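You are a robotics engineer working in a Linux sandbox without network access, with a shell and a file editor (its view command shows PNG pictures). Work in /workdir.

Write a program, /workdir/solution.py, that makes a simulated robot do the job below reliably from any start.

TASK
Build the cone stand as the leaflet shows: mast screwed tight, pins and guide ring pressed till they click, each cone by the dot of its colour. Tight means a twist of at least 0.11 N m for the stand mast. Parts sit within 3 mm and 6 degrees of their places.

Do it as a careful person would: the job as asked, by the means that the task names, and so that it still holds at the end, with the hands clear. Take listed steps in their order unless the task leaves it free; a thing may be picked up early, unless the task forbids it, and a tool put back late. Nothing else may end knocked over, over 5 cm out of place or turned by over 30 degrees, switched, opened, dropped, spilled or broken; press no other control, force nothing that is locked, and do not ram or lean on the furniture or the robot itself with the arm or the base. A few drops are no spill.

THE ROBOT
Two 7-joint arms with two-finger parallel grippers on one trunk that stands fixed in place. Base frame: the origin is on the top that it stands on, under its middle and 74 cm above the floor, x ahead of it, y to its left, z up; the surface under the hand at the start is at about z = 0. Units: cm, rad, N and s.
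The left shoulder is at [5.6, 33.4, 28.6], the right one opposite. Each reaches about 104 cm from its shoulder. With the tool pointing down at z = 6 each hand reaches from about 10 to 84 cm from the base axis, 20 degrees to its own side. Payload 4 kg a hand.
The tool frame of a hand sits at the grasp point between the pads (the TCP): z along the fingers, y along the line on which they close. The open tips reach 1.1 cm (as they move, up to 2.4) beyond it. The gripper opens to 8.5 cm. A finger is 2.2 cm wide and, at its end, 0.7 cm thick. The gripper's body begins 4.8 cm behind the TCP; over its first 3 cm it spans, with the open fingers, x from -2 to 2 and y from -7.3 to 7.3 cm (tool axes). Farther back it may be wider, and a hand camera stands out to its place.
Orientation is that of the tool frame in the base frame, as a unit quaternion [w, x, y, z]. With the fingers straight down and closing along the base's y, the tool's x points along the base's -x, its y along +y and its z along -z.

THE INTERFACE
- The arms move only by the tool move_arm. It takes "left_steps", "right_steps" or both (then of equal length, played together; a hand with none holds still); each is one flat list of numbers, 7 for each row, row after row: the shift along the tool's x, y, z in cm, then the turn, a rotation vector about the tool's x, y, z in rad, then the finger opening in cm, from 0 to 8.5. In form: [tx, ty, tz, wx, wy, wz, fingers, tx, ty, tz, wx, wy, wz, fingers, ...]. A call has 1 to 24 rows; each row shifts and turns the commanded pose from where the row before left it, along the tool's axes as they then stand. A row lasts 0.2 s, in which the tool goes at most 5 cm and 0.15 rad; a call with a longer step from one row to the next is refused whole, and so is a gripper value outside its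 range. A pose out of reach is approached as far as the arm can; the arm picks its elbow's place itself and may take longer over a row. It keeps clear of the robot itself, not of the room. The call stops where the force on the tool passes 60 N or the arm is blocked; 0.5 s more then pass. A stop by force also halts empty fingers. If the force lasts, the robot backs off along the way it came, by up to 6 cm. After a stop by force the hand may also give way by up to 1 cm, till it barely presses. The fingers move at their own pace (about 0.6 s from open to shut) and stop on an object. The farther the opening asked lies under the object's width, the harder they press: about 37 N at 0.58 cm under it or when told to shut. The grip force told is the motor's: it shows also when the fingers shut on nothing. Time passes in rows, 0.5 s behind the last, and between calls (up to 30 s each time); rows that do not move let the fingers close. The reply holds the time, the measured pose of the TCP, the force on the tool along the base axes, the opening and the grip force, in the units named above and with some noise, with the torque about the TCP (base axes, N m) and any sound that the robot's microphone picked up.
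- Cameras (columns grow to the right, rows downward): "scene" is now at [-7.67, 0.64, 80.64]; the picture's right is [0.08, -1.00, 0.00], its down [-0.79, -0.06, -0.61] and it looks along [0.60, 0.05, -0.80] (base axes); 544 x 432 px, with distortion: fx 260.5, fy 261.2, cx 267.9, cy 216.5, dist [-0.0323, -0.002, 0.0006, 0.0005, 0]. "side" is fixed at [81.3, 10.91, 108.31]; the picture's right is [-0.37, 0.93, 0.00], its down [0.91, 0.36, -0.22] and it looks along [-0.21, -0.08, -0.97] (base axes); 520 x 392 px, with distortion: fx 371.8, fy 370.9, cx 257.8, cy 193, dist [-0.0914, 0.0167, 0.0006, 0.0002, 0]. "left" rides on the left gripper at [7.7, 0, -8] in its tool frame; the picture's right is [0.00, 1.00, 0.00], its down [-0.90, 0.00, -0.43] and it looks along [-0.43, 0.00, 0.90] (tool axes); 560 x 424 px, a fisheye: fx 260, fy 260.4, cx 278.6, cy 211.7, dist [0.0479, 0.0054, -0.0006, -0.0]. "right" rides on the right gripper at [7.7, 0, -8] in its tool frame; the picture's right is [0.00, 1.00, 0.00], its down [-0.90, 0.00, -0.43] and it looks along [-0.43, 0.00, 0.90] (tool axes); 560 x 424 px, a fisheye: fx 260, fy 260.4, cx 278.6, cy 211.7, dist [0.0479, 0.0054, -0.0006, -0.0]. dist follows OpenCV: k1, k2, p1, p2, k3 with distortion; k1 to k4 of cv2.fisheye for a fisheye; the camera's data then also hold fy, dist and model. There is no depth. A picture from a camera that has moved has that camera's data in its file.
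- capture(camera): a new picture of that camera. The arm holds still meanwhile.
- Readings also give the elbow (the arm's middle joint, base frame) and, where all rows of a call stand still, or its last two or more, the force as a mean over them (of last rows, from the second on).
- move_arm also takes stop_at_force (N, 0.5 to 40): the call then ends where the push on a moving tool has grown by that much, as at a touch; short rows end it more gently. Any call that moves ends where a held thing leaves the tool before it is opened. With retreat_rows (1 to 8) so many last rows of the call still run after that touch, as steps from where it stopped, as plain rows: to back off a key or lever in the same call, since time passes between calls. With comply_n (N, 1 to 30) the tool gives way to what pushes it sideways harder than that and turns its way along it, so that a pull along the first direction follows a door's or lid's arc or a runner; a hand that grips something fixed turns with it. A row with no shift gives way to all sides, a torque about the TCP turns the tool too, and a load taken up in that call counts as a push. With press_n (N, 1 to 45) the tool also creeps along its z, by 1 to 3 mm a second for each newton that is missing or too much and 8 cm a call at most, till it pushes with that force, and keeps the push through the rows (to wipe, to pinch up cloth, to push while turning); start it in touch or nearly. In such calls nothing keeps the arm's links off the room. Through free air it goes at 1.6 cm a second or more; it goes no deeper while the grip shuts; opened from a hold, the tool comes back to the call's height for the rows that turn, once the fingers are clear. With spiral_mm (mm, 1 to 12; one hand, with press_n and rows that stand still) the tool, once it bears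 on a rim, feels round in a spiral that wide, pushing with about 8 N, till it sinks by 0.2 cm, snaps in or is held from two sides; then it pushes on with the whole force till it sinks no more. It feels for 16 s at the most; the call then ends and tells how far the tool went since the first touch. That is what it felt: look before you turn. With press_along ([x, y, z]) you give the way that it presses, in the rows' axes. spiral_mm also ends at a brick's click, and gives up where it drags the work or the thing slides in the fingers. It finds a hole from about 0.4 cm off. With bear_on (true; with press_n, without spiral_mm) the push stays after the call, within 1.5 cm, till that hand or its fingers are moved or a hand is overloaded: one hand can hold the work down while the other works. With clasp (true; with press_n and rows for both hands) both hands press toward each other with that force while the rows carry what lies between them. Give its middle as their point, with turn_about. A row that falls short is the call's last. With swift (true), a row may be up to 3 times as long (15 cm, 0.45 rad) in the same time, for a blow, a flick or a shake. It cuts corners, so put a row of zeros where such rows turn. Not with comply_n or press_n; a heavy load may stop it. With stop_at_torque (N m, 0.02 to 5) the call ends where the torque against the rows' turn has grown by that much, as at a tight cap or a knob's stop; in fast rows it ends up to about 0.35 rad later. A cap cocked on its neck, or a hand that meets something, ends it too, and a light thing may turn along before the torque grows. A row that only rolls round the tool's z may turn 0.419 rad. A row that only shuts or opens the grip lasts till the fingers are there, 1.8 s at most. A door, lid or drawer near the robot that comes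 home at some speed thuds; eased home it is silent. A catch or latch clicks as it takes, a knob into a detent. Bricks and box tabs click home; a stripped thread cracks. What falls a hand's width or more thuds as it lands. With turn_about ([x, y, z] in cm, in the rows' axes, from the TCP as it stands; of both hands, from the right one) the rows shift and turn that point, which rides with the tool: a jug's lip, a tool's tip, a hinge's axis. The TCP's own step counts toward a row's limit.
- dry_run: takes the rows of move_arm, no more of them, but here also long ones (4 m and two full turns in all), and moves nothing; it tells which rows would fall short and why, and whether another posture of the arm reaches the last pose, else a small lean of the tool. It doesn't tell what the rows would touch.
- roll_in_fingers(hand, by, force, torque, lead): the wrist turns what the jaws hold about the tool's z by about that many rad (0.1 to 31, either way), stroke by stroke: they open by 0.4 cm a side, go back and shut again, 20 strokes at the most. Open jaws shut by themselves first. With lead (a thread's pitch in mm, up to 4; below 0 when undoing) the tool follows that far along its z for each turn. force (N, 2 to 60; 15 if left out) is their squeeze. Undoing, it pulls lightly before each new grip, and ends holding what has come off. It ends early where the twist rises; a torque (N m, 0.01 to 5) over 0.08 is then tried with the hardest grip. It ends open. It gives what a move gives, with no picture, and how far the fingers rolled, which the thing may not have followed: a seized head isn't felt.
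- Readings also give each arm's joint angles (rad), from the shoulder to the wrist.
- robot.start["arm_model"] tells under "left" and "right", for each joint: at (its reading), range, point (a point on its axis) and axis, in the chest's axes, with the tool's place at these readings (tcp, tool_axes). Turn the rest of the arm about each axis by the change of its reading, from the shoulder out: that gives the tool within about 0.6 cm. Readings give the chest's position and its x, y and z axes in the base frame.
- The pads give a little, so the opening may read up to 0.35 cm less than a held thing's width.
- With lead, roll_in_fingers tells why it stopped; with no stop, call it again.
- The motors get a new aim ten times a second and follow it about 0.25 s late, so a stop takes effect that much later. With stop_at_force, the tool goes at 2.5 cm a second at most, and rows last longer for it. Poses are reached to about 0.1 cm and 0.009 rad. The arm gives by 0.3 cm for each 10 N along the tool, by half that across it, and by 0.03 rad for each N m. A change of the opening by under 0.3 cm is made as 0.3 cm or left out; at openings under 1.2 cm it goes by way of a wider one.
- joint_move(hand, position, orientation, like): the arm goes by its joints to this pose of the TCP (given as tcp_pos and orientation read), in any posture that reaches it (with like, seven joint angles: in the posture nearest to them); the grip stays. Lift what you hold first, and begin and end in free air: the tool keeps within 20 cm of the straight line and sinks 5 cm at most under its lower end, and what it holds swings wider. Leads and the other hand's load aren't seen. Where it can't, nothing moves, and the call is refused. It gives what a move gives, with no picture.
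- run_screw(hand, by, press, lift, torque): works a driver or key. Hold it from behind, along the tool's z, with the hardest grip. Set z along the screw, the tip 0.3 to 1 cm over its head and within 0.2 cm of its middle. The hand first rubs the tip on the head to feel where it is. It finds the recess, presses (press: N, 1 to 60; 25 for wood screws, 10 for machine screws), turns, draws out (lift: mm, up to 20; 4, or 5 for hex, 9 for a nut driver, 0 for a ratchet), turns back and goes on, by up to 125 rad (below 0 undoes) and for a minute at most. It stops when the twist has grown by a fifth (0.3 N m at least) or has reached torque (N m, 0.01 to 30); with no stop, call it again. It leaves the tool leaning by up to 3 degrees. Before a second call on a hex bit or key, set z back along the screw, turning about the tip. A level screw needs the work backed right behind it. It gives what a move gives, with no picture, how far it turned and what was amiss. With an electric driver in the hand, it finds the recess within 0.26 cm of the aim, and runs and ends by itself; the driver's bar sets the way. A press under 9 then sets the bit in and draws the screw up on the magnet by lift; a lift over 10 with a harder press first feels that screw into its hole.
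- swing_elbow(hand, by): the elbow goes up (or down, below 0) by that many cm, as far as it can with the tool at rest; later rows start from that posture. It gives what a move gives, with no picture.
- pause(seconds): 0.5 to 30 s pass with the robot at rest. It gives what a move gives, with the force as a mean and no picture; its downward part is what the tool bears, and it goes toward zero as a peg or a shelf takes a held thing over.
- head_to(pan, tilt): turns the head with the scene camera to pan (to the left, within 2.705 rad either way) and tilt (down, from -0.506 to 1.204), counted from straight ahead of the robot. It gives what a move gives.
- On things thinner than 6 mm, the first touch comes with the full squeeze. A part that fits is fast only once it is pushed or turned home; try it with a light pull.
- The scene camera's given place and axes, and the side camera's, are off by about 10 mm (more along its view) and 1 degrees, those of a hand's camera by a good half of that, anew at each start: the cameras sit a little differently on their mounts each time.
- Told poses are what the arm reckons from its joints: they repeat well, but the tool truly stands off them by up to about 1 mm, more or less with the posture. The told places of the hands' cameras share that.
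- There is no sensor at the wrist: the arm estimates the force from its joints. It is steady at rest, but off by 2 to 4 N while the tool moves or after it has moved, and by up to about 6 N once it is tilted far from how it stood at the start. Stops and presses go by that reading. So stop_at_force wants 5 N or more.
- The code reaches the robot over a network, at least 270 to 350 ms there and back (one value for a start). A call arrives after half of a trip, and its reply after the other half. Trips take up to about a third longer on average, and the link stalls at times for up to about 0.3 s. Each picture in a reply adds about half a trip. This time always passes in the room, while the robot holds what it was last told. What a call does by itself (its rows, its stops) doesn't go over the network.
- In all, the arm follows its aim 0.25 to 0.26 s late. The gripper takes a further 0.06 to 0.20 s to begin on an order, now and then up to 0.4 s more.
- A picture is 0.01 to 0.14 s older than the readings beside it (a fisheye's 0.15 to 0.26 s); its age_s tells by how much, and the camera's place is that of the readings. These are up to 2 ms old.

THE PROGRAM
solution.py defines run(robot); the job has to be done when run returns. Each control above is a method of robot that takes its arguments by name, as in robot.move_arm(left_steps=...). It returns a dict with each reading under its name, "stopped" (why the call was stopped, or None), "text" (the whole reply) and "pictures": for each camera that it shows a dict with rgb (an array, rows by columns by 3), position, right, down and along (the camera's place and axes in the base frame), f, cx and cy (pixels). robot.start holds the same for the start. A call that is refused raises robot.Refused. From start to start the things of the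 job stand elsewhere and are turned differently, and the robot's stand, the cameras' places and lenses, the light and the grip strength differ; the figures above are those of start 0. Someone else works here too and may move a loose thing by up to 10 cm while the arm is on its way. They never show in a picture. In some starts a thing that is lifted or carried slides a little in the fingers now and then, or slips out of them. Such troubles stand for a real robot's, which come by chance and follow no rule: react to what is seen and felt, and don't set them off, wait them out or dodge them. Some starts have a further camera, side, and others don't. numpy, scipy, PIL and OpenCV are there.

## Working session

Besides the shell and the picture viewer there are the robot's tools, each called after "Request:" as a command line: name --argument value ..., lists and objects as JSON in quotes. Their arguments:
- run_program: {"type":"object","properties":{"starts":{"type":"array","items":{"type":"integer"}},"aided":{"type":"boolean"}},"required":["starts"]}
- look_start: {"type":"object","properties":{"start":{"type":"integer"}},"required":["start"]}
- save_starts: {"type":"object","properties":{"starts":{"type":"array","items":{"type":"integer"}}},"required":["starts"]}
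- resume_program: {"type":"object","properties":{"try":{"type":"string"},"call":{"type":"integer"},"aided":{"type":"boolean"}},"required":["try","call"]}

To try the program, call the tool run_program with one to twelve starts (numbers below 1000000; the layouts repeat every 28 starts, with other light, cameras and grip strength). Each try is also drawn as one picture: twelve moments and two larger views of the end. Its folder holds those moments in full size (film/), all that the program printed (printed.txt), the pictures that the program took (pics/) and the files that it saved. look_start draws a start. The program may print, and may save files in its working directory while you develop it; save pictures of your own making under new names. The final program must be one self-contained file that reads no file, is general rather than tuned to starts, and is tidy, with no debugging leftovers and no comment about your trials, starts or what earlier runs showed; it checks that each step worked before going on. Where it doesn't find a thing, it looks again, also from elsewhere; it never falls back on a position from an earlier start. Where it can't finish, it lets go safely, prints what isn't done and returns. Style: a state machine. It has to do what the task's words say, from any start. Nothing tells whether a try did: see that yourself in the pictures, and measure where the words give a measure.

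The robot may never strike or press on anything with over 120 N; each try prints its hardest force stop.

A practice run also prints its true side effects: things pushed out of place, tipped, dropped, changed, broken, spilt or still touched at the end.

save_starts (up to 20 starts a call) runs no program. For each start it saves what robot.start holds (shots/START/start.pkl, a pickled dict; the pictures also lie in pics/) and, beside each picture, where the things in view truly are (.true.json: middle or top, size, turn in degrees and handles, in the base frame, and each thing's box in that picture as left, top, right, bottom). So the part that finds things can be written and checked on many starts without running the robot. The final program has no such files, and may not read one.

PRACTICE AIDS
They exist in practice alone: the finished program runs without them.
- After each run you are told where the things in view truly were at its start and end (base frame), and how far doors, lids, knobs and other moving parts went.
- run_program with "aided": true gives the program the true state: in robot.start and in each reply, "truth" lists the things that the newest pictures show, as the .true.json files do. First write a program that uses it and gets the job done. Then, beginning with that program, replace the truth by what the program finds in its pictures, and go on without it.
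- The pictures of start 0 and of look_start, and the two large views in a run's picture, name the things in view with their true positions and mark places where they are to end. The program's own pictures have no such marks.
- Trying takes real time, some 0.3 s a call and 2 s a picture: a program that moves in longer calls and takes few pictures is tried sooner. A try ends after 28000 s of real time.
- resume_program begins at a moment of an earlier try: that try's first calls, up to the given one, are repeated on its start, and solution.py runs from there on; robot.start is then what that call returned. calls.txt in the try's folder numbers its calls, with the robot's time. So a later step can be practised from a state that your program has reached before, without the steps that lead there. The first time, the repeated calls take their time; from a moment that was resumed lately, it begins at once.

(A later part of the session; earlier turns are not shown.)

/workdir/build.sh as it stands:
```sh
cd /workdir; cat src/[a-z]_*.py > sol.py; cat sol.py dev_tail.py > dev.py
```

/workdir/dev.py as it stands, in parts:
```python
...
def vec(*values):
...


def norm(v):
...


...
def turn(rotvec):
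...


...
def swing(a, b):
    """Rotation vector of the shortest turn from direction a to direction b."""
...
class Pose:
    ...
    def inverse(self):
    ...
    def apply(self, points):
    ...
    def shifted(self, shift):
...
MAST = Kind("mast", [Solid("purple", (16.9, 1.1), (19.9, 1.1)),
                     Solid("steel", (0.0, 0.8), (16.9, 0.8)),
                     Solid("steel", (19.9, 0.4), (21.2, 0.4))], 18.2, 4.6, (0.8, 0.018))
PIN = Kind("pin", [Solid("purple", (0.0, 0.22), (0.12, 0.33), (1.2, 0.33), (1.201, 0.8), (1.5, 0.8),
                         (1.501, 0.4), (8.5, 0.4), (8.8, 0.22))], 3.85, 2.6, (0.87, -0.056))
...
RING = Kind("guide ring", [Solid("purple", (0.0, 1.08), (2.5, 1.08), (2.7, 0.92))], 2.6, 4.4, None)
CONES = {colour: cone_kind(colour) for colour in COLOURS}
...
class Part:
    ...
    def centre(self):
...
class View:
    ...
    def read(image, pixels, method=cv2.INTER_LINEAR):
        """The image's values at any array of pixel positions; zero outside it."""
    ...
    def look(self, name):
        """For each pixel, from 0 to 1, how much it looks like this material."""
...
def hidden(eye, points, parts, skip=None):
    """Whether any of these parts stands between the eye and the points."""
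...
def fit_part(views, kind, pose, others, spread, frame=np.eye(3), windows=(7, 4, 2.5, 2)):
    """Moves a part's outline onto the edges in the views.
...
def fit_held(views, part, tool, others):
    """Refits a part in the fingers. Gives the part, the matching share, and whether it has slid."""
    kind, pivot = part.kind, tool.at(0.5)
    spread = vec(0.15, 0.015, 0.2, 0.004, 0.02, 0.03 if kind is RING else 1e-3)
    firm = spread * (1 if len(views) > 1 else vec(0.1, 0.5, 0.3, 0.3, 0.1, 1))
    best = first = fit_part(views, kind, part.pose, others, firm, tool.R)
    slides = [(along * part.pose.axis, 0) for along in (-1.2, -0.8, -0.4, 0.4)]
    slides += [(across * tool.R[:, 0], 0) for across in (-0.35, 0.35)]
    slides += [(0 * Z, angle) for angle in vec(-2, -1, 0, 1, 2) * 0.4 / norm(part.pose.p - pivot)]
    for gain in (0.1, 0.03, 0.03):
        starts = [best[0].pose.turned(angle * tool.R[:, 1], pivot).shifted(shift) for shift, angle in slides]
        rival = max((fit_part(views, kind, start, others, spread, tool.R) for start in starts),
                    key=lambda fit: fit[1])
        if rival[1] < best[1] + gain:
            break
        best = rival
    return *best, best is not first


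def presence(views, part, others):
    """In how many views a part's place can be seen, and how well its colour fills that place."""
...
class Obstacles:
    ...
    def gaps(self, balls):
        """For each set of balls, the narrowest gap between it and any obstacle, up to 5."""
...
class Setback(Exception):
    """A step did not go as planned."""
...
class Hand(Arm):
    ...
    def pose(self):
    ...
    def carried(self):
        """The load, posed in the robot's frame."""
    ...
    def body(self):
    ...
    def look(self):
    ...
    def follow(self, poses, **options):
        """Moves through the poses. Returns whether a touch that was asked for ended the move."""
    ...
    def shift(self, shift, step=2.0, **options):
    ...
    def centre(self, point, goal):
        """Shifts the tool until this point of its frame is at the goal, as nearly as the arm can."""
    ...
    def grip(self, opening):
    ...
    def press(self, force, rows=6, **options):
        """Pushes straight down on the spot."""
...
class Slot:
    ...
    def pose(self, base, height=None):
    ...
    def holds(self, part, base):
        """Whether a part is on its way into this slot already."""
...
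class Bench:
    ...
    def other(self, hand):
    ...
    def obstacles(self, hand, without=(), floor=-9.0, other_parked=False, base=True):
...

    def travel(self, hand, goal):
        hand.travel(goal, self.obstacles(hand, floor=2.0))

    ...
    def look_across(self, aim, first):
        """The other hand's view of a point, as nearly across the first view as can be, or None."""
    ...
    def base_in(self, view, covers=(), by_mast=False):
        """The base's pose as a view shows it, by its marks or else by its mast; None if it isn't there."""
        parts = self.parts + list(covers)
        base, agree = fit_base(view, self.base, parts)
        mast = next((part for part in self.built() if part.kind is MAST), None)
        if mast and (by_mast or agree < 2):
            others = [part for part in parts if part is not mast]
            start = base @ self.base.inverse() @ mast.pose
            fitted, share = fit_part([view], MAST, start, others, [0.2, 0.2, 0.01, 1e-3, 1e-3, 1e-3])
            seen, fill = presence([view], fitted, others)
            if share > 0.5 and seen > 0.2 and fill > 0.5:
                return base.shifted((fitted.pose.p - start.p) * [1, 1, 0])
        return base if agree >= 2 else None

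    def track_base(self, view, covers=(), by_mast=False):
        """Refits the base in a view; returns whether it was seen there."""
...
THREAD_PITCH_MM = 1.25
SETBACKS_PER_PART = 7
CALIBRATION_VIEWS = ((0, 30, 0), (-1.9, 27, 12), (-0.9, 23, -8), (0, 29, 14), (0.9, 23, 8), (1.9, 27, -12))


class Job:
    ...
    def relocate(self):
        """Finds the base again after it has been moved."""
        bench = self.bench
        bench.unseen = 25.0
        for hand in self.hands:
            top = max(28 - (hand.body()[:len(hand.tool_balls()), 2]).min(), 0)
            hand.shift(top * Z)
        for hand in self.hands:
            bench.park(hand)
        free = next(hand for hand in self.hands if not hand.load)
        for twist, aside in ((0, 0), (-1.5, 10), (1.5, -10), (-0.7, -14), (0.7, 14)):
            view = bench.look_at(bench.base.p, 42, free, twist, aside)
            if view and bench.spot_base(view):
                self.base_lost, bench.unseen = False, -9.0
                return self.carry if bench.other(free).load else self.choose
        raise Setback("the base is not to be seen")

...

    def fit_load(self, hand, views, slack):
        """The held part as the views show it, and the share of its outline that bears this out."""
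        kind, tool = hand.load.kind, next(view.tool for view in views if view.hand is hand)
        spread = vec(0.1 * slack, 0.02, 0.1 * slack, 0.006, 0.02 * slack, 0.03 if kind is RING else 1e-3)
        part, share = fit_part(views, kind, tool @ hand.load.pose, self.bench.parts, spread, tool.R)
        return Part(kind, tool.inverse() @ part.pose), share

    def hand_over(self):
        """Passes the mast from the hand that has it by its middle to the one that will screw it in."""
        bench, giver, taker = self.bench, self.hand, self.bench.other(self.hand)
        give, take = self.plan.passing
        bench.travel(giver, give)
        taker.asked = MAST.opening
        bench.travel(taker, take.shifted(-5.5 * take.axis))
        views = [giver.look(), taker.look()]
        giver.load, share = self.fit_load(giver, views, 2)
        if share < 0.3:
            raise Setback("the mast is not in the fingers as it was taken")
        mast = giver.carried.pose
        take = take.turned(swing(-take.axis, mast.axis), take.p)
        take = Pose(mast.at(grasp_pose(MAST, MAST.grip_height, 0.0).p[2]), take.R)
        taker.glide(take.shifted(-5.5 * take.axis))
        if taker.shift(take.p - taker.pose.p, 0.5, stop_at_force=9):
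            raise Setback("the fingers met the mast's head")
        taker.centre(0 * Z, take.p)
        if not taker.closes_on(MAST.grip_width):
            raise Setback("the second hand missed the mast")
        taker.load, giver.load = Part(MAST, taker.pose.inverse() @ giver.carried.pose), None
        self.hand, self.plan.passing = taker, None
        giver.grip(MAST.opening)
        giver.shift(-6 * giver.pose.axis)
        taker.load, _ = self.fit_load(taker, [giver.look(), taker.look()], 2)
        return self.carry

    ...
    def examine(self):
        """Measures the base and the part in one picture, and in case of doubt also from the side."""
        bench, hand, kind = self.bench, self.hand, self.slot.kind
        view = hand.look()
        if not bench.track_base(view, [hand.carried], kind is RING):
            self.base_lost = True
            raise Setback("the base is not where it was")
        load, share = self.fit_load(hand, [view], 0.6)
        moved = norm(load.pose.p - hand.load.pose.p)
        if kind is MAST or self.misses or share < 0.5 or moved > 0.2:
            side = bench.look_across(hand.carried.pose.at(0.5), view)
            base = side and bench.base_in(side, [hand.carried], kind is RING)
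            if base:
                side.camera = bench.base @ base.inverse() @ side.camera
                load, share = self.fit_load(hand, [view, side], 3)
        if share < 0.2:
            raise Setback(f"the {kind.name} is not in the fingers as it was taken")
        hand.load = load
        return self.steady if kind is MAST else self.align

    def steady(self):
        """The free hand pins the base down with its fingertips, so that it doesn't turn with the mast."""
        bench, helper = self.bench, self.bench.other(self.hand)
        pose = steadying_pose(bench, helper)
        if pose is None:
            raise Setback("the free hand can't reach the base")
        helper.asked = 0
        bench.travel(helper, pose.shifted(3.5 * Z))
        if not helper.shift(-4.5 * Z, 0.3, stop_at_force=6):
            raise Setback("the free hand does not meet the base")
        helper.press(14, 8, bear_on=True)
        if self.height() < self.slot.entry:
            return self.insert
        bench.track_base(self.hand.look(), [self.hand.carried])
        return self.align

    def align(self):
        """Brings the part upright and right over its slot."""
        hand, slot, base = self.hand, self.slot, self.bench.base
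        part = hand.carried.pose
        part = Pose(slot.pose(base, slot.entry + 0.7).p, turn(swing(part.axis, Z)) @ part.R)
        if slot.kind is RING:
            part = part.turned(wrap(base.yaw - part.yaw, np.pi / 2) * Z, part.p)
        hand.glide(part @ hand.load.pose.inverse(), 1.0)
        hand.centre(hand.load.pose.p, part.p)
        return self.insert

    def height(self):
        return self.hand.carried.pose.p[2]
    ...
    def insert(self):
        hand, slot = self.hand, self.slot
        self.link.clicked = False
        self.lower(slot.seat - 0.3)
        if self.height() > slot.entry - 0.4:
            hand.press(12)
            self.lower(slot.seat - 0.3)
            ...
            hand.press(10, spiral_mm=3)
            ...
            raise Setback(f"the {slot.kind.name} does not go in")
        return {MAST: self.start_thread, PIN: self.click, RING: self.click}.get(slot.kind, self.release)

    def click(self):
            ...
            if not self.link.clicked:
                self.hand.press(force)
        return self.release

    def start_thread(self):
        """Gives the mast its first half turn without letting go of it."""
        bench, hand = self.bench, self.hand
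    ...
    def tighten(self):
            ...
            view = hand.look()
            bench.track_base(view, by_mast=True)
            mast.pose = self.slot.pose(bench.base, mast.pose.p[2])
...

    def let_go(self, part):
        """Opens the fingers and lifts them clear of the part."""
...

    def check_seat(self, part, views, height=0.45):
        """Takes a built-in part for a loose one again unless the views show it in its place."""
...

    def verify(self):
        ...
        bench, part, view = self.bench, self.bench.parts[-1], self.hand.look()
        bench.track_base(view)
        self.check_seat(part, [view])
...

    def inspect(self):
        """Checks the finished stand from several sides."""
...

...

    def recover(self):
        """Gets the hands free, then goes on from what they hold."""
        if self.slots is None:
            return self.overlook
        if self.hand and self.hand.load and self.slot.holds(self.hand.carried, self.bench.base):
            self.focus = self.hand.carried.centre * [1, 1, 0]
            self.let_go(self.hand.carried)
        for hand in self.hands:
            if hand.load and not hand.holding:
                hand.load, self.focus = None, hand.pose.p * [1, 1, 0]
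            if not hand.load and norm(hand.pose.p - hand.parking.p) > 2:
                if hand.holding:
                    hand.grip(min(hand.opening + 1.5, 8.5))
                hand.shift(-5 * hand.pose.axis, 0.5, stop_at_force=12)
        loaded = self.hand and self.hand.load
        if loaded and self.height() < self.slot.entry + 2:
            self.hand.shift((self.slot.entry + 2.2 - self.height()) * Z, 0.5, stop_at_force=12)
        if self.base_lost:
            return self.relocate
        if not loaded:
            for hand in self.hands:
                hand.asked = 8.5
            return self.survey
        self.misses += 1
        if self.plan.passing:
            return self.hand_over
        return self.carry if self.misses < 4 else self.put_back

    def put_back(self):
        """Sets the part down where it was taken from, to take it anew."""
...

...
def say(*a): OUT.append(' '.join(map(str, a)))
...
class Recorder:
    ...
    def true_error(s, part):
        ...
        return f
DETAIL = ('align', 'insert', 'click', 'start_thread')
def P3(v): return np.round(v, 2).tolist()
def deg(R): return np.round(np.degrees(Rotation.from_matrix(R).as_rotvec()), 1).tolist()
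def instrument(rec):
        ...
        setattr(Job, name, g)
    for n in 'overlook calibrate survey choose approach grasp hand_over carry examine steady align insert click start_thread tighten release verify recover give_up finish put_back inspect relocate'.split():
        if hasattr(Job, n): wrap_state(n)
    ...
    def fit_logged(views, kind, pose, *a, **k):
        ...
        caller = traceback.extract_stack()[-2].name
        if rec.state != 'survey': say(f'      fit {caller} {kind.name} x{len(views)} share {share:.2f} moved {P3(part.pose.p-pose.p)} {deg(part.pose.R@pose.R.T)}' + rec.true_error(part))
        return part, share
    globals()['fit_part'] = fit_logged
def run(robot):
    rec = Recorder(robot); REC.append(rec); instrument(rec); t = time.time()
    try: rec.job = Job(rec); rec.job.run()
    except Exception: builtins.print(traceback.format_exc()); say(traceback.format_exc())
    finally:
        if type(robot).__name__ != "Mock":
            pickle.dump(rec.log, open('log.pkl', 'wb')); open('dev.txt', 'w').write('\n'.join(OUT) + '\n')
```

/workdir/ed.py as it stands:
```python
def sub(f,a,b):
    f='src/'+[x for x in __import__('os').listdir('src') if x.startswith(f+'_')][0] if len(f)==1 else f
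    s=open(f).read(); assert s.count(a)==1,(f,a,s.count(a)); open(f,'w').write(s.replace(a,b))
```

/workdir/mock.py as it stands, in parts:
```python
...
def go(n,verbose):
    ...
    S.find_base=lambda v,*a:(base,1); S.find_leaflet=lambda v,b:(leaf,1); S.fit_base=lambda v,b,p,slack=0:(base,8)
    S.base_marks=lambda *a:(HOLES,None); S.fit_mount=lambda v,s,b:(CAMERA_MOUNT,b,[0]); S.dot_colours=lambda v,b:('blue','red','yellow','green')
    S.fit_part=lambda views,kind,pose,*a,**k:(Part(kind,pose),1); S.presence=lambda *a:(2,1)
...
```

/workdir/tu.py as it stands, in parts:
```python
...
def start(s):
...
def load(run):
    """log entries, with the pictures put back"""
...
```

```bash
cd /workdir; export OMP_NUM_THREADS=1 OPENBLAS_NUM_THREADS=1; python - <<'E'
from ed import sub
sub('c','''    spread = vec(0.15, 0.015, 0.2, 0.004, 0.02, 0.03 if kind is RING else 1e-3)
''','''    spread = vec(0.15, 0.015, 0.2, 0.004, 0.02, 0.03 if kind is RING else 1e-3)
    swivels = vec(-2, -1, 0, 1, 2) * (0.02 if kind is PIN else 0.4 / norm(part.pose.p - pivot))
''')
sub('c','''for angle in vec(-2, -1, 0, 1, 2) * 0.4 / norm(part.pose.p - pivot)]''','''for angle in swivels]''')
sub('f','''        """The base's pose as a view shows it, by its marks or else by its mast; None if it isn't there."""''',
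'''        """The base's pose as a view shows it, or None. The mast stands in for marks that are hidden."""''')
sub('f','''                return base.shifted((fitted.pose.p - start.p) * [1, 1, 0])
''','''                shift = (fitted.pose.p - start.p) * [1, 1, 0]
                return base.shifted(shift) if by_mast or norm(shift) > 0.25 else base
''')
sub('f','''    def travel(self, hand, goal):
''','''    def close_by(self, hand):
        """Whether a hand is down among the things, or next to one."""
        return hand.pose.p[2] < 12 or self.obstacles(hand).gaps(hand.body()) < 1.5

    def travel(self, hand, goal):
''')
s=open('src/g_job.py').read()
a=s.index('    def fit_load'); b=s.index('    def hand_over')
s=s[:a]+'''    def fit_load(self, hand, views):
        """Refits the part in a hand. Gives it, the share of matching outline and whether it has slid."""
        tool = next(view.tool for view in views if view.hand is hand)
        part, share, slid = fit_held(views, Part(hand.load.kind, tool @ hand.load.pose), tool, self.bench.parts)
        return Part(part.kind, tool.inverse() @ part.pose), share, slid

'''+s[b:]
open('src/g_job.py','w').write(s)
sub('g','giver.load, share = self.fit_load(giver, views, 2)','giver.load, share, _ = self.fit_load(giver, views)')
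sub('g','taker.load, _ = self.fit_load(taker, [giver.look(), taker.look()], 2)','taker.load = self.fit_load(taker, [giver.look(), taker.look()])[0]')
sub('g','''        load, share = self.fit_load(hand, [view], 0.6)
        moved = norm(load.pose.p - hand.load.pose.p)
        if kind is MAST or self.misses or share < 0.5 or moved > 0.2:
''','''        load, share, slid = self.fit_load(hand, [view])
        if kind in (MAST, PIN) or self.misses or slid or share < 0.5:
''')
sub('g','load, share = self.fit_load(hand, [view, side], 3)','load, share, _ = self.fit_load(hand, [view, side])')
sub('g','''        if self.height() < self.slot.entry:
            return self.insert
        bench.track_base(self.hand.look(), [self.hand.carried])
        return self.align

    def align(self):
        """Brings the part upright and right over its slot."""
        hand, slot, base = self.hand, self.slot, self.bench.base
        part = hand.carried.pose
        part = Pose(slot.pose(base, slot.entry + 0.7).p, turn(swing(part.axis, Z)) @ part.R)
''','''        bench.track_base(self.hand.look(), [self.hand.carried])
        return self.align

    def engaged(self):
        """Whether the part in hand is on its way into its slot."""
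        return self.slot.holds(self.hand.carried, self.bench.base)

    def align(self):
        """Brings the part upright and in line with its slot, just over it unless it is in already."""
        hand, slot, base = self.hand, self.slot, self.bench.base
        part, height = hand.carried.pose, self.height() if self.engaged() else slot.entry + 0.7
        if height > part.p[2]:
            hand.shift((height - part.p[2]) * Z, 0.5)
        part = Pose(slot.pose(base, height).p, turn(swing(part.axis, Z)) @ part.R)
''')
sub('g','''.get(slot.kind, self.release)
''','''.get(slot.kind, self.settle)

    def settle(self):
        """Centres a part that has play on its seat."""
        bench, hand, kind = self.bench, self.hand, self.slot.kind
        view, held = hand.look(), hand.carried.pose
        bench.track_base(view, [hand.carried])
        held = held.shifted((self.slot.seat - held.p[2]) * Z)
        part, share = fit_part([view], kind, held, bench.parts, [0.15, 0.15, 0.02, 0.005, 0.005, 1e-3])
        if share > 0.55:
            hand.load.pose = view.tool.inverse() @ part.pose
        middle = hand.load.centre
        hand.centre(middle, vec(*self.slot.pose(bench.base).p[:2], hand.pose.apply(middle)[2]))
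        return self.release
''')
sub('g','''                self.hand.press(force)
        return self.release
''','''                self.hand.press(force)
        if not self.link.clicked:
            self.hand.follow([self.hand.pose.shifted(-depth * Z) for depth in LAST_PUSH])
        return self.release
''')
sub('g','''SETBACKS_PER_PART = 7
''','''SETBACKS_PER_PART = 7
LAST_PUSH = (0.5, 0.9, 1.2, 1.4, 1.5, 1.5, 1.5, 0.8, 0)       # cm that the arm gives, for about 50 N
''')
sub('g','bench.track_base(view, by_mast=True)','bench.track_base(view)')
a=open('src/g_job.py').read(); i=a.index('    def check_seat'); j=a.index('    def inspect')
a=a[:i]+'''    def check_seat(self, part, views, aside=0.45, height=0.45):
        """Takes a built-in part for a loose one again unless the views show it in its place."""
        bench, others = self.bench, self.bench.others(part)
        rise, lean = (0.25, 0.02) if len(views) > 1 else (0.02, 0.006)
        spread = [0.15, 0.15, rise, lean, lean, 0.05 if part.kind is RING else 1e-3]
        fitted, share = fit_part(views, part.kind, part.pose, others, spread)
        seen, fill = presence(views, fitted, others)
        miss = fitted.centre - part.centre
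        wrong = norm(miss[:2]) > aside or miss[2] > height or fitted.pose.tilt > 0.1
        if seen > 0.5 and (wrong or share < 0.3 or fill < 0.4):
            bench.parts, self.focus = others, part.centre * [1, 1, 0]
            raise Setback(f"the {part.kind.name} is not home")

    def verify(self):
        """Looks at the part just set down; at one that was not heard to click, also from the side."""
        bench, part, view = self.bench, self.bench.parts[-1], self.hand.look()
        bench.track_base(view)
        self.check_seat(part, [view], 0.22 + 0.05 * self.setbacks[self.slot] if part.kind in CONES.values() else 0.45)
        if part.kind in (PIN, RING) and not self.link.clicked:
            self.check_seat(part, [view, *filter(None, [bench.look_across(part.centre, view)])], height=0.2)
        self.focus = None
        return self.choose

'''+a[j:]
i=a.index('    def recover'); j=a.index('    def put_back')
a=a[:i]+'''    def recover(self):
        """Gets the hands free, then goes on from what they hold. A part that is in its slot stays there."""
        if self.slots is None:
            return self.overlook
        self.misses += 1
        for hand in self.hands:
            if hand.load and not hand.holding:
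                hand.load, self.focus = None, hand.pose.p * [1, 1, 0]
            if hand.load and self.engaged() and (self.misses > 2 or self.base_lost):
                self.focus = hand.carried.centre * [1, 1, 0]
                self.let_go(hand.carried)
            elif not hand.load and self.bench.close_by(hand):
                if hand.holding:
                    hand.grip(min(hand.opening + 1.5, 8.5))
                hand.shift(-5 * hand.pose.axis, 0.5, stop_at_force=12)
        if not any(hand.load for hand in self.hands):
            for hand in self.hands:
                hand.asked = 8.5
            return self.relocate if self.base_lost else self.survey
        over_slot = norm((self.hand.carried.pose.p - self.slot.pose(self.bench.base).p)[:2]) < 1.5
        if over_slot and self.misses < 4 and not self.base_lost:
            return self.examine
        self.hand.shift(2.5 * Z, 0.5, stop_at_force=12)
        if self.base_lost:
            return self.relocate
        return self.put_back if self.misses > 3 else self.hand_over if self.plan.passing else self.carry

'''+a[j:]
open('src/g_job.py','w').write(a)
sub('g','''                return self.carry if bench.other(free).load else self.choose''','''                return self.carry if bench.other(free).load else self.survey''')
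sub('dev_tail.py','insert click start_thread','insert settle click start_thread')
sub('dev_tail.py',"DETAIL = ('align', 'insert',","DETAIL = ('align', 'insert', 'settle',")
sub('dev_tail.py',"if rec.state != 'survey': say(","if rec.state != 'survey' and caller not in ('fit_held', '<genexpr>', 'fit_resting'): say(")
sub('dev_tail.py',"""    globals()['fit_part'] = fit_logged
""","""    globals()['fit_part'] = fit_logged
    def logged(name):
        f = globals()[name]
        def g(views, part, *a):
            r = f(views, part, *a)
            if rec.state != 'survey': say(f'      {name} {part.kind.name} x{len(views)} share {r[1]:.2f} {"SLID" if r[2:] and r[2] else ""} moved {P3(r[0].pose.p-part.pose.p)} {deg(r[0].pose.R@part.pose.R.T)}' + rec.true_error(r[0]) + ' was' + rec.true_error(part).split('tilt')[0])
            return r
        globals()[name] = g
    logged('fit_held'); logged('fit_resting')
""")
sub('mock.py',"S.base_marks=lambda","S.sight_base=lambda v,b:(b,None); S.base_marks=lambda")
E
sh build.sh; cp dev.py solution.py; timeout 500 python mock.py 1 17 2>&1 | grep -v across | tail -8
```

```text
1 14 cpu 31 t 622 calls 246 maL90:0.2 piL0:1.7 piL0:1.7 piL0:1.9 piL0:1.3 hoR0:0.8 hoR0:0.5 hoR0:0.7 hoR14:2.0 grL0:0.6 yeR0:0.5 blR0:0.5 reR0:0.6 guL0:0.0
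17 14 cpu 31 t 636 calls 249 maL90:0.4 piL0:1.7 piL0:1.9 piL7:2.9 piL21:3.4 hoR0:0.7 hoL0:0.8 hoL0:0.9 hoL21:2.3 grR0:0.5 yeL7:1.7 blL0:0.6 reL0:0.5 guL0:0.0
```

Request:
run_program --starts '[28,45,60,61,62,63,65,66,67,68,69,70]' --aided true

```text
start 28: the program ran to its end; ended at 1223 s after 516 calls; force stops 0; side effects: none; picture: runs/017_start28/film.png
truly, at the start (base frame, cm): cone stand base middle [60.1, 3.2, 1.7], turned 160.0 degrees; cone holder middle [60.1, -38.5, 2.6], turned 1.0 degrees; red rayon cone middle [49.3, -23.4, 5.5], turned 1.0 degrees; cone holder middle [63.2, -32.6, 2.6], turned -176.0 degrees; yellow rayon cone middle [49.6, -39.0, 5.5], turned 1.0 degrees; cone holder middle [55.1, -30.0, 2.6], turned 36.0 degrees; green rayon cone middle [49.2, -15.6, 5.5], turned 1.0 degrees; cone holder middle [58.5, -16.9, 2.6], turned 168.0 degrees; blue rayon cone middle [44.8, -30.7, 5.5], turned -144.0 degrees; spool pin middle [56.5, 42.5, 5.2], turned 0.0 degrees; spool pin middle [52.3, 42.5, 5.2], turned 0.0 degrees; spool pin middle [48.1, 42.5, 5.2], turned 0.0 degrees; spool pin middle [43.9, 42.5, 5.2], turned 0.0 degrees; stand mast middle [62.6, 31.1, 2.1], turned -180.0 degrees; guide ring middle [50.0, 27.5, 1.8], turned 0.0 degrees; cone tray middle [53.9, -27.2, 0.5], turned 91.0 degrees
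truly, at the end (base frame, cm): cone stand base middle [60.0, 3.2, 1.7], turned 160.0 degrees; cone holder middle [63.0, -3.1, 4.2], turned -62.0 degrees; red rayon cone middle [66.4, 6.4, 7.4], turned -20.0 degrees; cone holder middle [57.0, 9.6, 4.2], turned 14.0 degrees; yellow rayon cone middle [57.0, 9.6, 7.4], turned 86.0 degrees; cone holder middle [53.6, 0.3, 4.2], turned -101.0 degrees; green rayon cone middle [53.6, 0.3, 7.4], turned 146.0 degrees; cone holder middle [66.4, 6.3, 4.2], turned 119.0 degrees; blue rayon cone middle [63.0, -3.0, 7.4], turned 16.0 degrees; spool pin middle [66.4, 6.2, 5.0], turned 35.0 degrees; spool pin middle [53.6, 0.2, 5.0], turned -20.0 degrees; spool pin middle [57.0, 9.6, 5.0], turned 70.0 degrees; spool pin middle [63.0, -3.2, 5.0], turned -110.0 degrees; stand mast middle [60.0, 3.2, 12.9], turned -14.0 degrees; guide ring middle [60.0, 3.2, 23.6], turned 70.0 degrees; pink daisy t-shirt middle [30.4, -51.3, 3.2], its own corners (two of the hem, then the upper outer ends) [[30.0, -43.4, 0.1], [30.8, -50.6, 0.1], [20.6, -56.2, 0.1], [38.1, -45.8, 0.1]], the middle of its top edge [28.2, -59.7, 0.5], 21% lying open
1130s heard thud in carry
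1130s [468] carry: the guide ring has left the fingers
1223s [516] The cone stand is built.

start 45: the program ran to its end; ended at 878 s after 352 calls; force stops 2, the hardest at 64 N; side effects: none; picture: runs/017_start45/film.png
truly, at the start (base frame, cm): cone stand base middle [49.7, -1.9, 1.7], turned 44.0 degrees; cone holder middle [22.8, -33.8, 2.6], turned 65.0 degrees; red rayon cone middle [25.8, -14.2, 5.5], turned -46.0 degrees; cone holder middle [27.6, -27.1, 2.6], turned -46.0 degrees; yellow rayon cone middle [11.9, -22.6, 5.5], turned 27.0 degrees; cone holder middle [33.0, -21.8, 2.6], turned -46.0 degrees; green rayon cone middle [30.6, -9.2, 5.5], turned 14.0 degrees; cone holder middle [38.5, -16.5, 2.6], turned -46.0 degrees; blue rayon cone middle [21.3, -19.8, 5.5], turned -151.0 degrees; spool pin middle [76.8, 25.7, 5.2], turned -42.0 degrees; spool pin middle [73.7, 28.5, 5.2], turned -42.0 degrees; spool pin middle [70.6, 31.4, 5.2], turned -42.0 degrees; spool pin middle [67.5, 34.2, 5.2], turned -42.0 degrees; stand mast middle [73.7, 13.2, 2.1], turned 138.0 degrees; guide ring middle [60.0, 19.2, 1.8], turned -174.0 degrees; cone tray middle [26.1, -20.1, 0.5], turned 44.0 degrees
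truly, at the end (base frame, cm): cone stand base middle [54.0, -6.6, 1.7], turned 56.0 degrees; cone holder middle [22.8, -33.8, 2.6], turned 65.0 degrees; red rayon cone middle [25.8, -14.2, 5.5], turned -46.0 degrees; cone holder middle [27.6, -27.1, 2.6], turned -46.0 degrees; yellow rayon cone middle [11.9, -22.6, 5.5], turned 27.0 degrees; cone holder middle [33.0, -21.8, 2.6], turned -46.0 degrees; green rayon cone middle [30.6, -9.2, 5.5], turned 14.0 degrees; cone holder middle [38.5, -16.5, 2.6], turned -46.0 degrees; blue rayon cone middle [21.3, -19.8, 5.5], turned -151.0 degrees; spool pin middle [80.5, 22.1, 1.7], turned 58.0 degrees; spool pin middle [52.6, 0.4, 5.0], turned -106.0 degrees; spool pin middle [55.5, -13.6, 5.2], turned -18.0 degrees; spool pin middle [60.9, -5.3, 5.0], turned -31.0 degrees; stand mast middle [54.0, -6.6, 12.9], turned 16.0 degrees; guide ring middle [60.0, 19.2, 1.8], turned -174.0 degrees
544s [209] click: the left arm was stopped: stopped in row 4 (left hand): the force on the tool passed its limit at 64 N (the readings are from after the stop); the commanded pose is now the measured one
567s [222] click: the left arm was stopped: stopped in row 4 (left hand): the force on the tool passed its limit at 64 N (the readings are from after the stop); the commanded pose is now the measured one
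567s [223] examine: the base is not where it was
647s [255] approach: the pin is not where it was
779s [315] insert: the pin does not go in
814s [328] insert: the pin does not go in
814s [329] examine: the base is not where it was
859s [345] carry: the left hand fell short of [ 47. -10.   8.]
867s [347] give_up: the left hand fell short of [77. 26.  9.]
878s [352] Not done: pin, pin, holder, holder, holder, holder, green cone, blue cone, red cone, yellow cone, guide ring

start 60: the program did not end by itself; ended at 128 s after 89 calls; force stops 0; side effects: none; picture: runs/017_start60/film.png
truly, at the start (base frame, cm): cone stand base middle [47.6, 3.6, 1.7], turned 89.0 degrees; cone holder middle [61.7, -38.6, 2.6], turned 91.0 degrees; red rayon cone middle [49.8, -21.7, 5.5], turned -6.0 degrees; cone holder middle [55.8, -29.9, 2.6], turned 178.0 degrees; yellow rayon cone middle [44.1, -36.0, 5.5], turned 175.0 degrees; cone holder middle [60.3, -23.0, 2.6], turned -6.0 degrees; green rayon cone middle [50.7, -14.0, 5.5], turned -6.0 degrees; cone holder middle [57.1, -15.2, 2.6], turned 67.0 degrees; blue rayon cone middle [49.0, -29.5, 5.5], turned -6.0 degrees; spool pin middle [56.1, 43.1, 5.2], turned -6.0 degrees; spool pin middle [52.0, 43.5, 5.2], turned -6.0 degrees; spool pin middle [47.8, 44.0, 5.2], turned -6.0 degrees; spool pin middle [43.6, 44.4, 5.2], turned -6.0 degrees; stand mast middle [61.0, 31.1, 2.1], turned 174.0 degrees; guide ring middle [46.8, 30.6, 1.8], turned 142.0 degrees; stand parts tray middle [52.0, 33.0, 1.0], turned 84.0 degrees
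truly, at the end (base frame, cm): cone stand base middle [47.6, 3.6, 1.7], turned 89.0 degrees; cone holder middle [61.7, -38.6, 2.6], turned 91.0 degrees; red rayon cone middle [49.8, -21.7, 5.5], turned -6.0 degrees; cone holder middle [55.8, -29.9, 2.6], turned 178.0 degrees; yellow rayon cone middle [44.1, -36.0, 5.5], turned 175.0 degrees; cone holder middle [60.3, -23.0, 2.6], turned -6.0 degrees; green rayon cone middle [50.7, -14.0, 5.5], turned -6.0 degrees; cone holder middle [57.1, -15.2, 2.6], turned 67.0 degrees; blue rayon cone middle [49.0, -29.5, 5.5], turned -6.0 degrees; spool pin middle [56.1, 43.1, 5.2], turned -6.0 degrees; spool pin middle [52.0, 43.5, 5.2], turned -6.0 degrees; spool pin middle [47.8, 44.0, 5.2], turned -6.0 degrees; spool pin middle [43.6, 44.4, 5.2], turned -6.0 degrees; stand mast middle [61.0, 31.1, 2.1], turned 174.0 degrees; guide ring middle [46.8, 30.6, 1.8], turned 142.0 degrees; pink daisy t-shirt middle [30.4, -51.3, 3.2], its own corners (two of the hem, then the upper outer ends) [[30.0, -43.4, 0.1], [30.8, -50.6, 0.1], [20.6, -56.2, 0.1], [38.1, -45.8, 0.1]], the middle of its top edge [28.2, -59.7, 0.5], 21% lying open

start 61: the program ran to its end; ended at 1116 s after 487 calls; force stops 0; side effects: none; picture: runs/017_start61/film.png
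truly, at the start (base frame, cm): cone stand base middle [49.9, -6.1, 1.7], turned 90.0 degrees; cone holder middle [59.3, -46.4, 2.6], turned -3.0 degrees; red rayon cone middle [45.1, -29.5, 5.5], turned 122.0 degrees; cone holder middle [62.5, -38.9, 2.6], turned 166.0 degrees; yellow rayon cone middle [52.4, -47.5, 5.5], turned 72.0 degrees; cone holder middle [60.1, -31.2, 2.6], turned -3.0 degrees; green rayon cone middle [50.1, -22.8, 5.5], turned -3.0 degrees; cone holder middle [58.2, -23.4, 2.6], turned -93.0 degrees; blue rayon cone middle [46.6, -38.5, 5.5], turned 154.0 degrees; spool pin middle [55.7, 32.3, 5.2], turned -10.0 degrees; spool pin middle [51.5, 33.0, 5.2], turned -10.0 degrees; spool pin middle [47.4, 33.7, 5.2], turned -10.0 degrees; spool pin middle [43.2, 34.5, 5.2], turned -10.0 degrees; stand mast middle [59.6, 20.0, 2.1], turned 170.0 degrees; guide ring middle [46.0, 20.3, 1.8], turned -3.0 degrees; stand parts tray middle [50.9, 22.5, 1.0], turned 80.0 degrees
truly, at the end (base frame, cm): cone stand base middle [49.7, -6.1, 1.7], turned 89.0 degrees; cone holder middle [44.8, -1.0, 4.2], turned 101.0 degrees; red rayon cone middle [54.6, -11.2, 7.4], turned 41.0 degrees; cone holder middle [54.8, -1.1, 4.2], turned 0.0 degrees; yellow rayon cone middle [54.8, -1.1, 7.4], turned 177.0 degrees; cone holder middle [54.6, -11.2, 4.2], turned 67.0 degrees; green rayon cone middle [44.8, -0.9, 7.4], turned 71.0 degrees; cone holder middle [44.7, -11.0, 4.2], turned -156.0 degrees; blue rayon cone middle [44.7, -10.9, 7.4], turned -102.0 degrees; spool pin middle [54.7, -11.2, 5.0], turned -65.0 degrees; spool pin middle [44.8, -1.0, 5.0], turned 171.0 degrees; spool pin middle [44.7, -11.0, 5.0], turned -85.0 degrees; spool pin middle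 [54.8, -1.2, 5.0], turned 7.0 degrees; stand mast middle [49.7, -6.1, 12.9], turned -24.0 degrees; guide ring middle [49.7, -6.1, 23.6], turned 0.0 degrees; pink daisy t-shirt middle [30.4, -61.3, 3.2], its own corners (two of the hem, then the upper outer ends) [[30.0, -53.4, 0.1], [30.8, -60.6, 0.1], [20.6, -66.2, 0.1], [38.1, -55.8, 0.1]], the middle of its top edge [28.2, -69.7, 0.5], 21% lying open
1116s [487] The cone stand is built.

start 62: the simulator could not run this start; take another

start 63: the program did not end by itself; ended at 136 s after 90 calls; force stops 0; side effects: none; picture: runs/017_start63/film.png
truly, at the start (base frame, cm): cone stand base middle [50.5, 3.2, 1.7], turned 93.0 degrees; cone holder middle [59.0, -38.5, 2.6], turned -135.0 degrees; red rayon cone middle [48.1, -24.4, 5.5], turned 168.0 degrees; cone holder middle [64.2, -28.3, 2.6], turned 164.0 degrees; yellow rayon cone middle [49.0, -38.8, 5.5], turned 128.0 degrees; cone holder middle [59.7, -21.6, 2.6], turned 8.0 degrees; green rayon cone middle [49.3, -14.0, 5.5], turned -159.0 degrees; cone holder middle [58.6, -14.1, 2.6], turned 8.0 degrees; blue rayon cone middle [50.4, -30.7, 5.5], turned 8.0 degrees; spool pin middle [55.9, 43.7, 5.2], turned -8.0 degrees; spool pin middle [51.8, 44.3, 5.2], turned -8.0 degrees; spool pin middle [47.6, 44.9, 5.2], turned -8.0 degrees; spool pin middle [43.4, 45.5, 5.2], turned -8.0 degrees; stand mast middle [60.3, 31.6, 2.1], turned 172.0 degrees; guide ring middle [47.3, 29.8, 1.8], turned -8.0 degrees; cone stand leaflet middle [20.0, -6.0, 13.3], turned 85.0 degrees
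truly, at the end (base frame, cm): cone stand base middle [50.5, 3.2, 1.7], turned 93.0 degrees; cone holder middle [59.0, -38.5, 2.6], turned -135.0 degrees; red rayon cone middle [48.1, -24.4, 5.5], turned 168.0 degrees; cone holder middle [64.2, -28.3, 2.6], turned 164.0 degrees; yellow rayon cone middle [49.0, -38.8, 5.5], turned 128.0 degrees; cone holder middle [59.7, -21.6, 2.6], turned 8.0 degrees; green rayon cone middle [49.3, -14.0, 5.5], turned -159.0 degrees; cone holder middle [58.6, -14.1, 2.6], turned 8.0 degrees; blue rayon cone middle [50.4, -30.7, 5.5], turned 8.0 degrees; spool pin middle [55.9, 43.7, 5.2], turned -8.0 degrees; spool pin middle [51.8, 44.3, 5.2], turned -8.0 degrees; spool pin middle [47.6, 44.9, 5.2], turned -8.0 degrees; spool pin middle [43.4, 45.5, 5.2], turned -8.0 degrees; stand mast middle [60.3, 31.6, 2.1], turned 172.0 degrees; guide ring middle [47.3, 29.8, 1.8], turned -8.0 degrees; pink daisy t-shirt middle [30.4, -51.3, 3.2], its own corners (two of the hem, then the upper outer ends) [[30.0, -43.4, 0.1], [30.8, -50.6, 0.1], [20.6, -56.2, 0.1], [38.1, -45.8, 0.1]], the middle of its top edge [28.2, -59.7, 0.5], 21% lying open

start 65: the simulator could not run this start; take another

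start 66: the simulator could not run this start; take another

start 67: the simulator could not run this start; take another

start 68: the simulator could not run this start; take another

start 69: the simulator could not run this start; take another

start 70: the simulator could not run this start; take another
```

```bash
cd /workdir; free -m; cat /sys/fs/cgroup/memory.max /sys/fs/cgroup/memory.events 2>/dev/null; ls runs | tail -14; ls -la runs/017_start60 runs/017_start62 2>&1 | head -30; cat runs/017_start60/printed.txt | tail -5; tail -3 runs/017_start60/calls.txt; df -h /workdir | tail -1; du -sh runs
```

```text
               total        used        free      shared  buff/cache   available
Mem:            3984         288        3792          13          56        3696
Swap:              0           0           0
015_start45
016_start29
017_start28
017_start45
017_start60
017_start61
017_start62
017_start63
017_start65
017_start66
017_start67
017_start68
017_start69
017_start70
runs/017_start60:
total 1648
drwxr-xr-x  4 agent agent    4096 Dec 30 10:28 .
drwxr-xr-x 47 agent agent    4096 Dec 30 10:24 ..
-rw-r--r--  1 agent agent    1644 Jan  1  1970 calls.txt
drwxr-xr-x  2 agent agent    4096 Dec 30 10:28 film
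-rw-r--r--  1 agent agent 1562758 Jan  1  1970 film.png
drwxr-xr-x  2 agent agent    4096 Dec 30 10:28 pics
-rw-r--r--  1 agent agent       0 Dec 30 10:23 printed.txt
-rw-r--r--  1 agent agent  101707 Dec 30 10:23 solution.py

runs/017_start62:
total 116
drwxr-xr-x  4 agent agent   4096 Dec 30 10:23 .
drwxr-xr-x 47 agent agent   4096 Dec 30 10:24 ..
drwxr-xr-x  2 agent agent   4096 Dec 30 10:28 .link
drwxr-xr-x  2 agent agent   4096 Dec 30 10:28 pics
-rw-r--r--  1 agent agent      0 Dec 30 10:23 printed.txt
-rw-r--r--  1 agent agent 101707 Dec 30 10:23 solution.py
87 124.8 s dry_run
88 127.0 s move_arm
89 127.3 s capture
/dev/vda        252G  2.7G   79G   4% /
993M	runs
```

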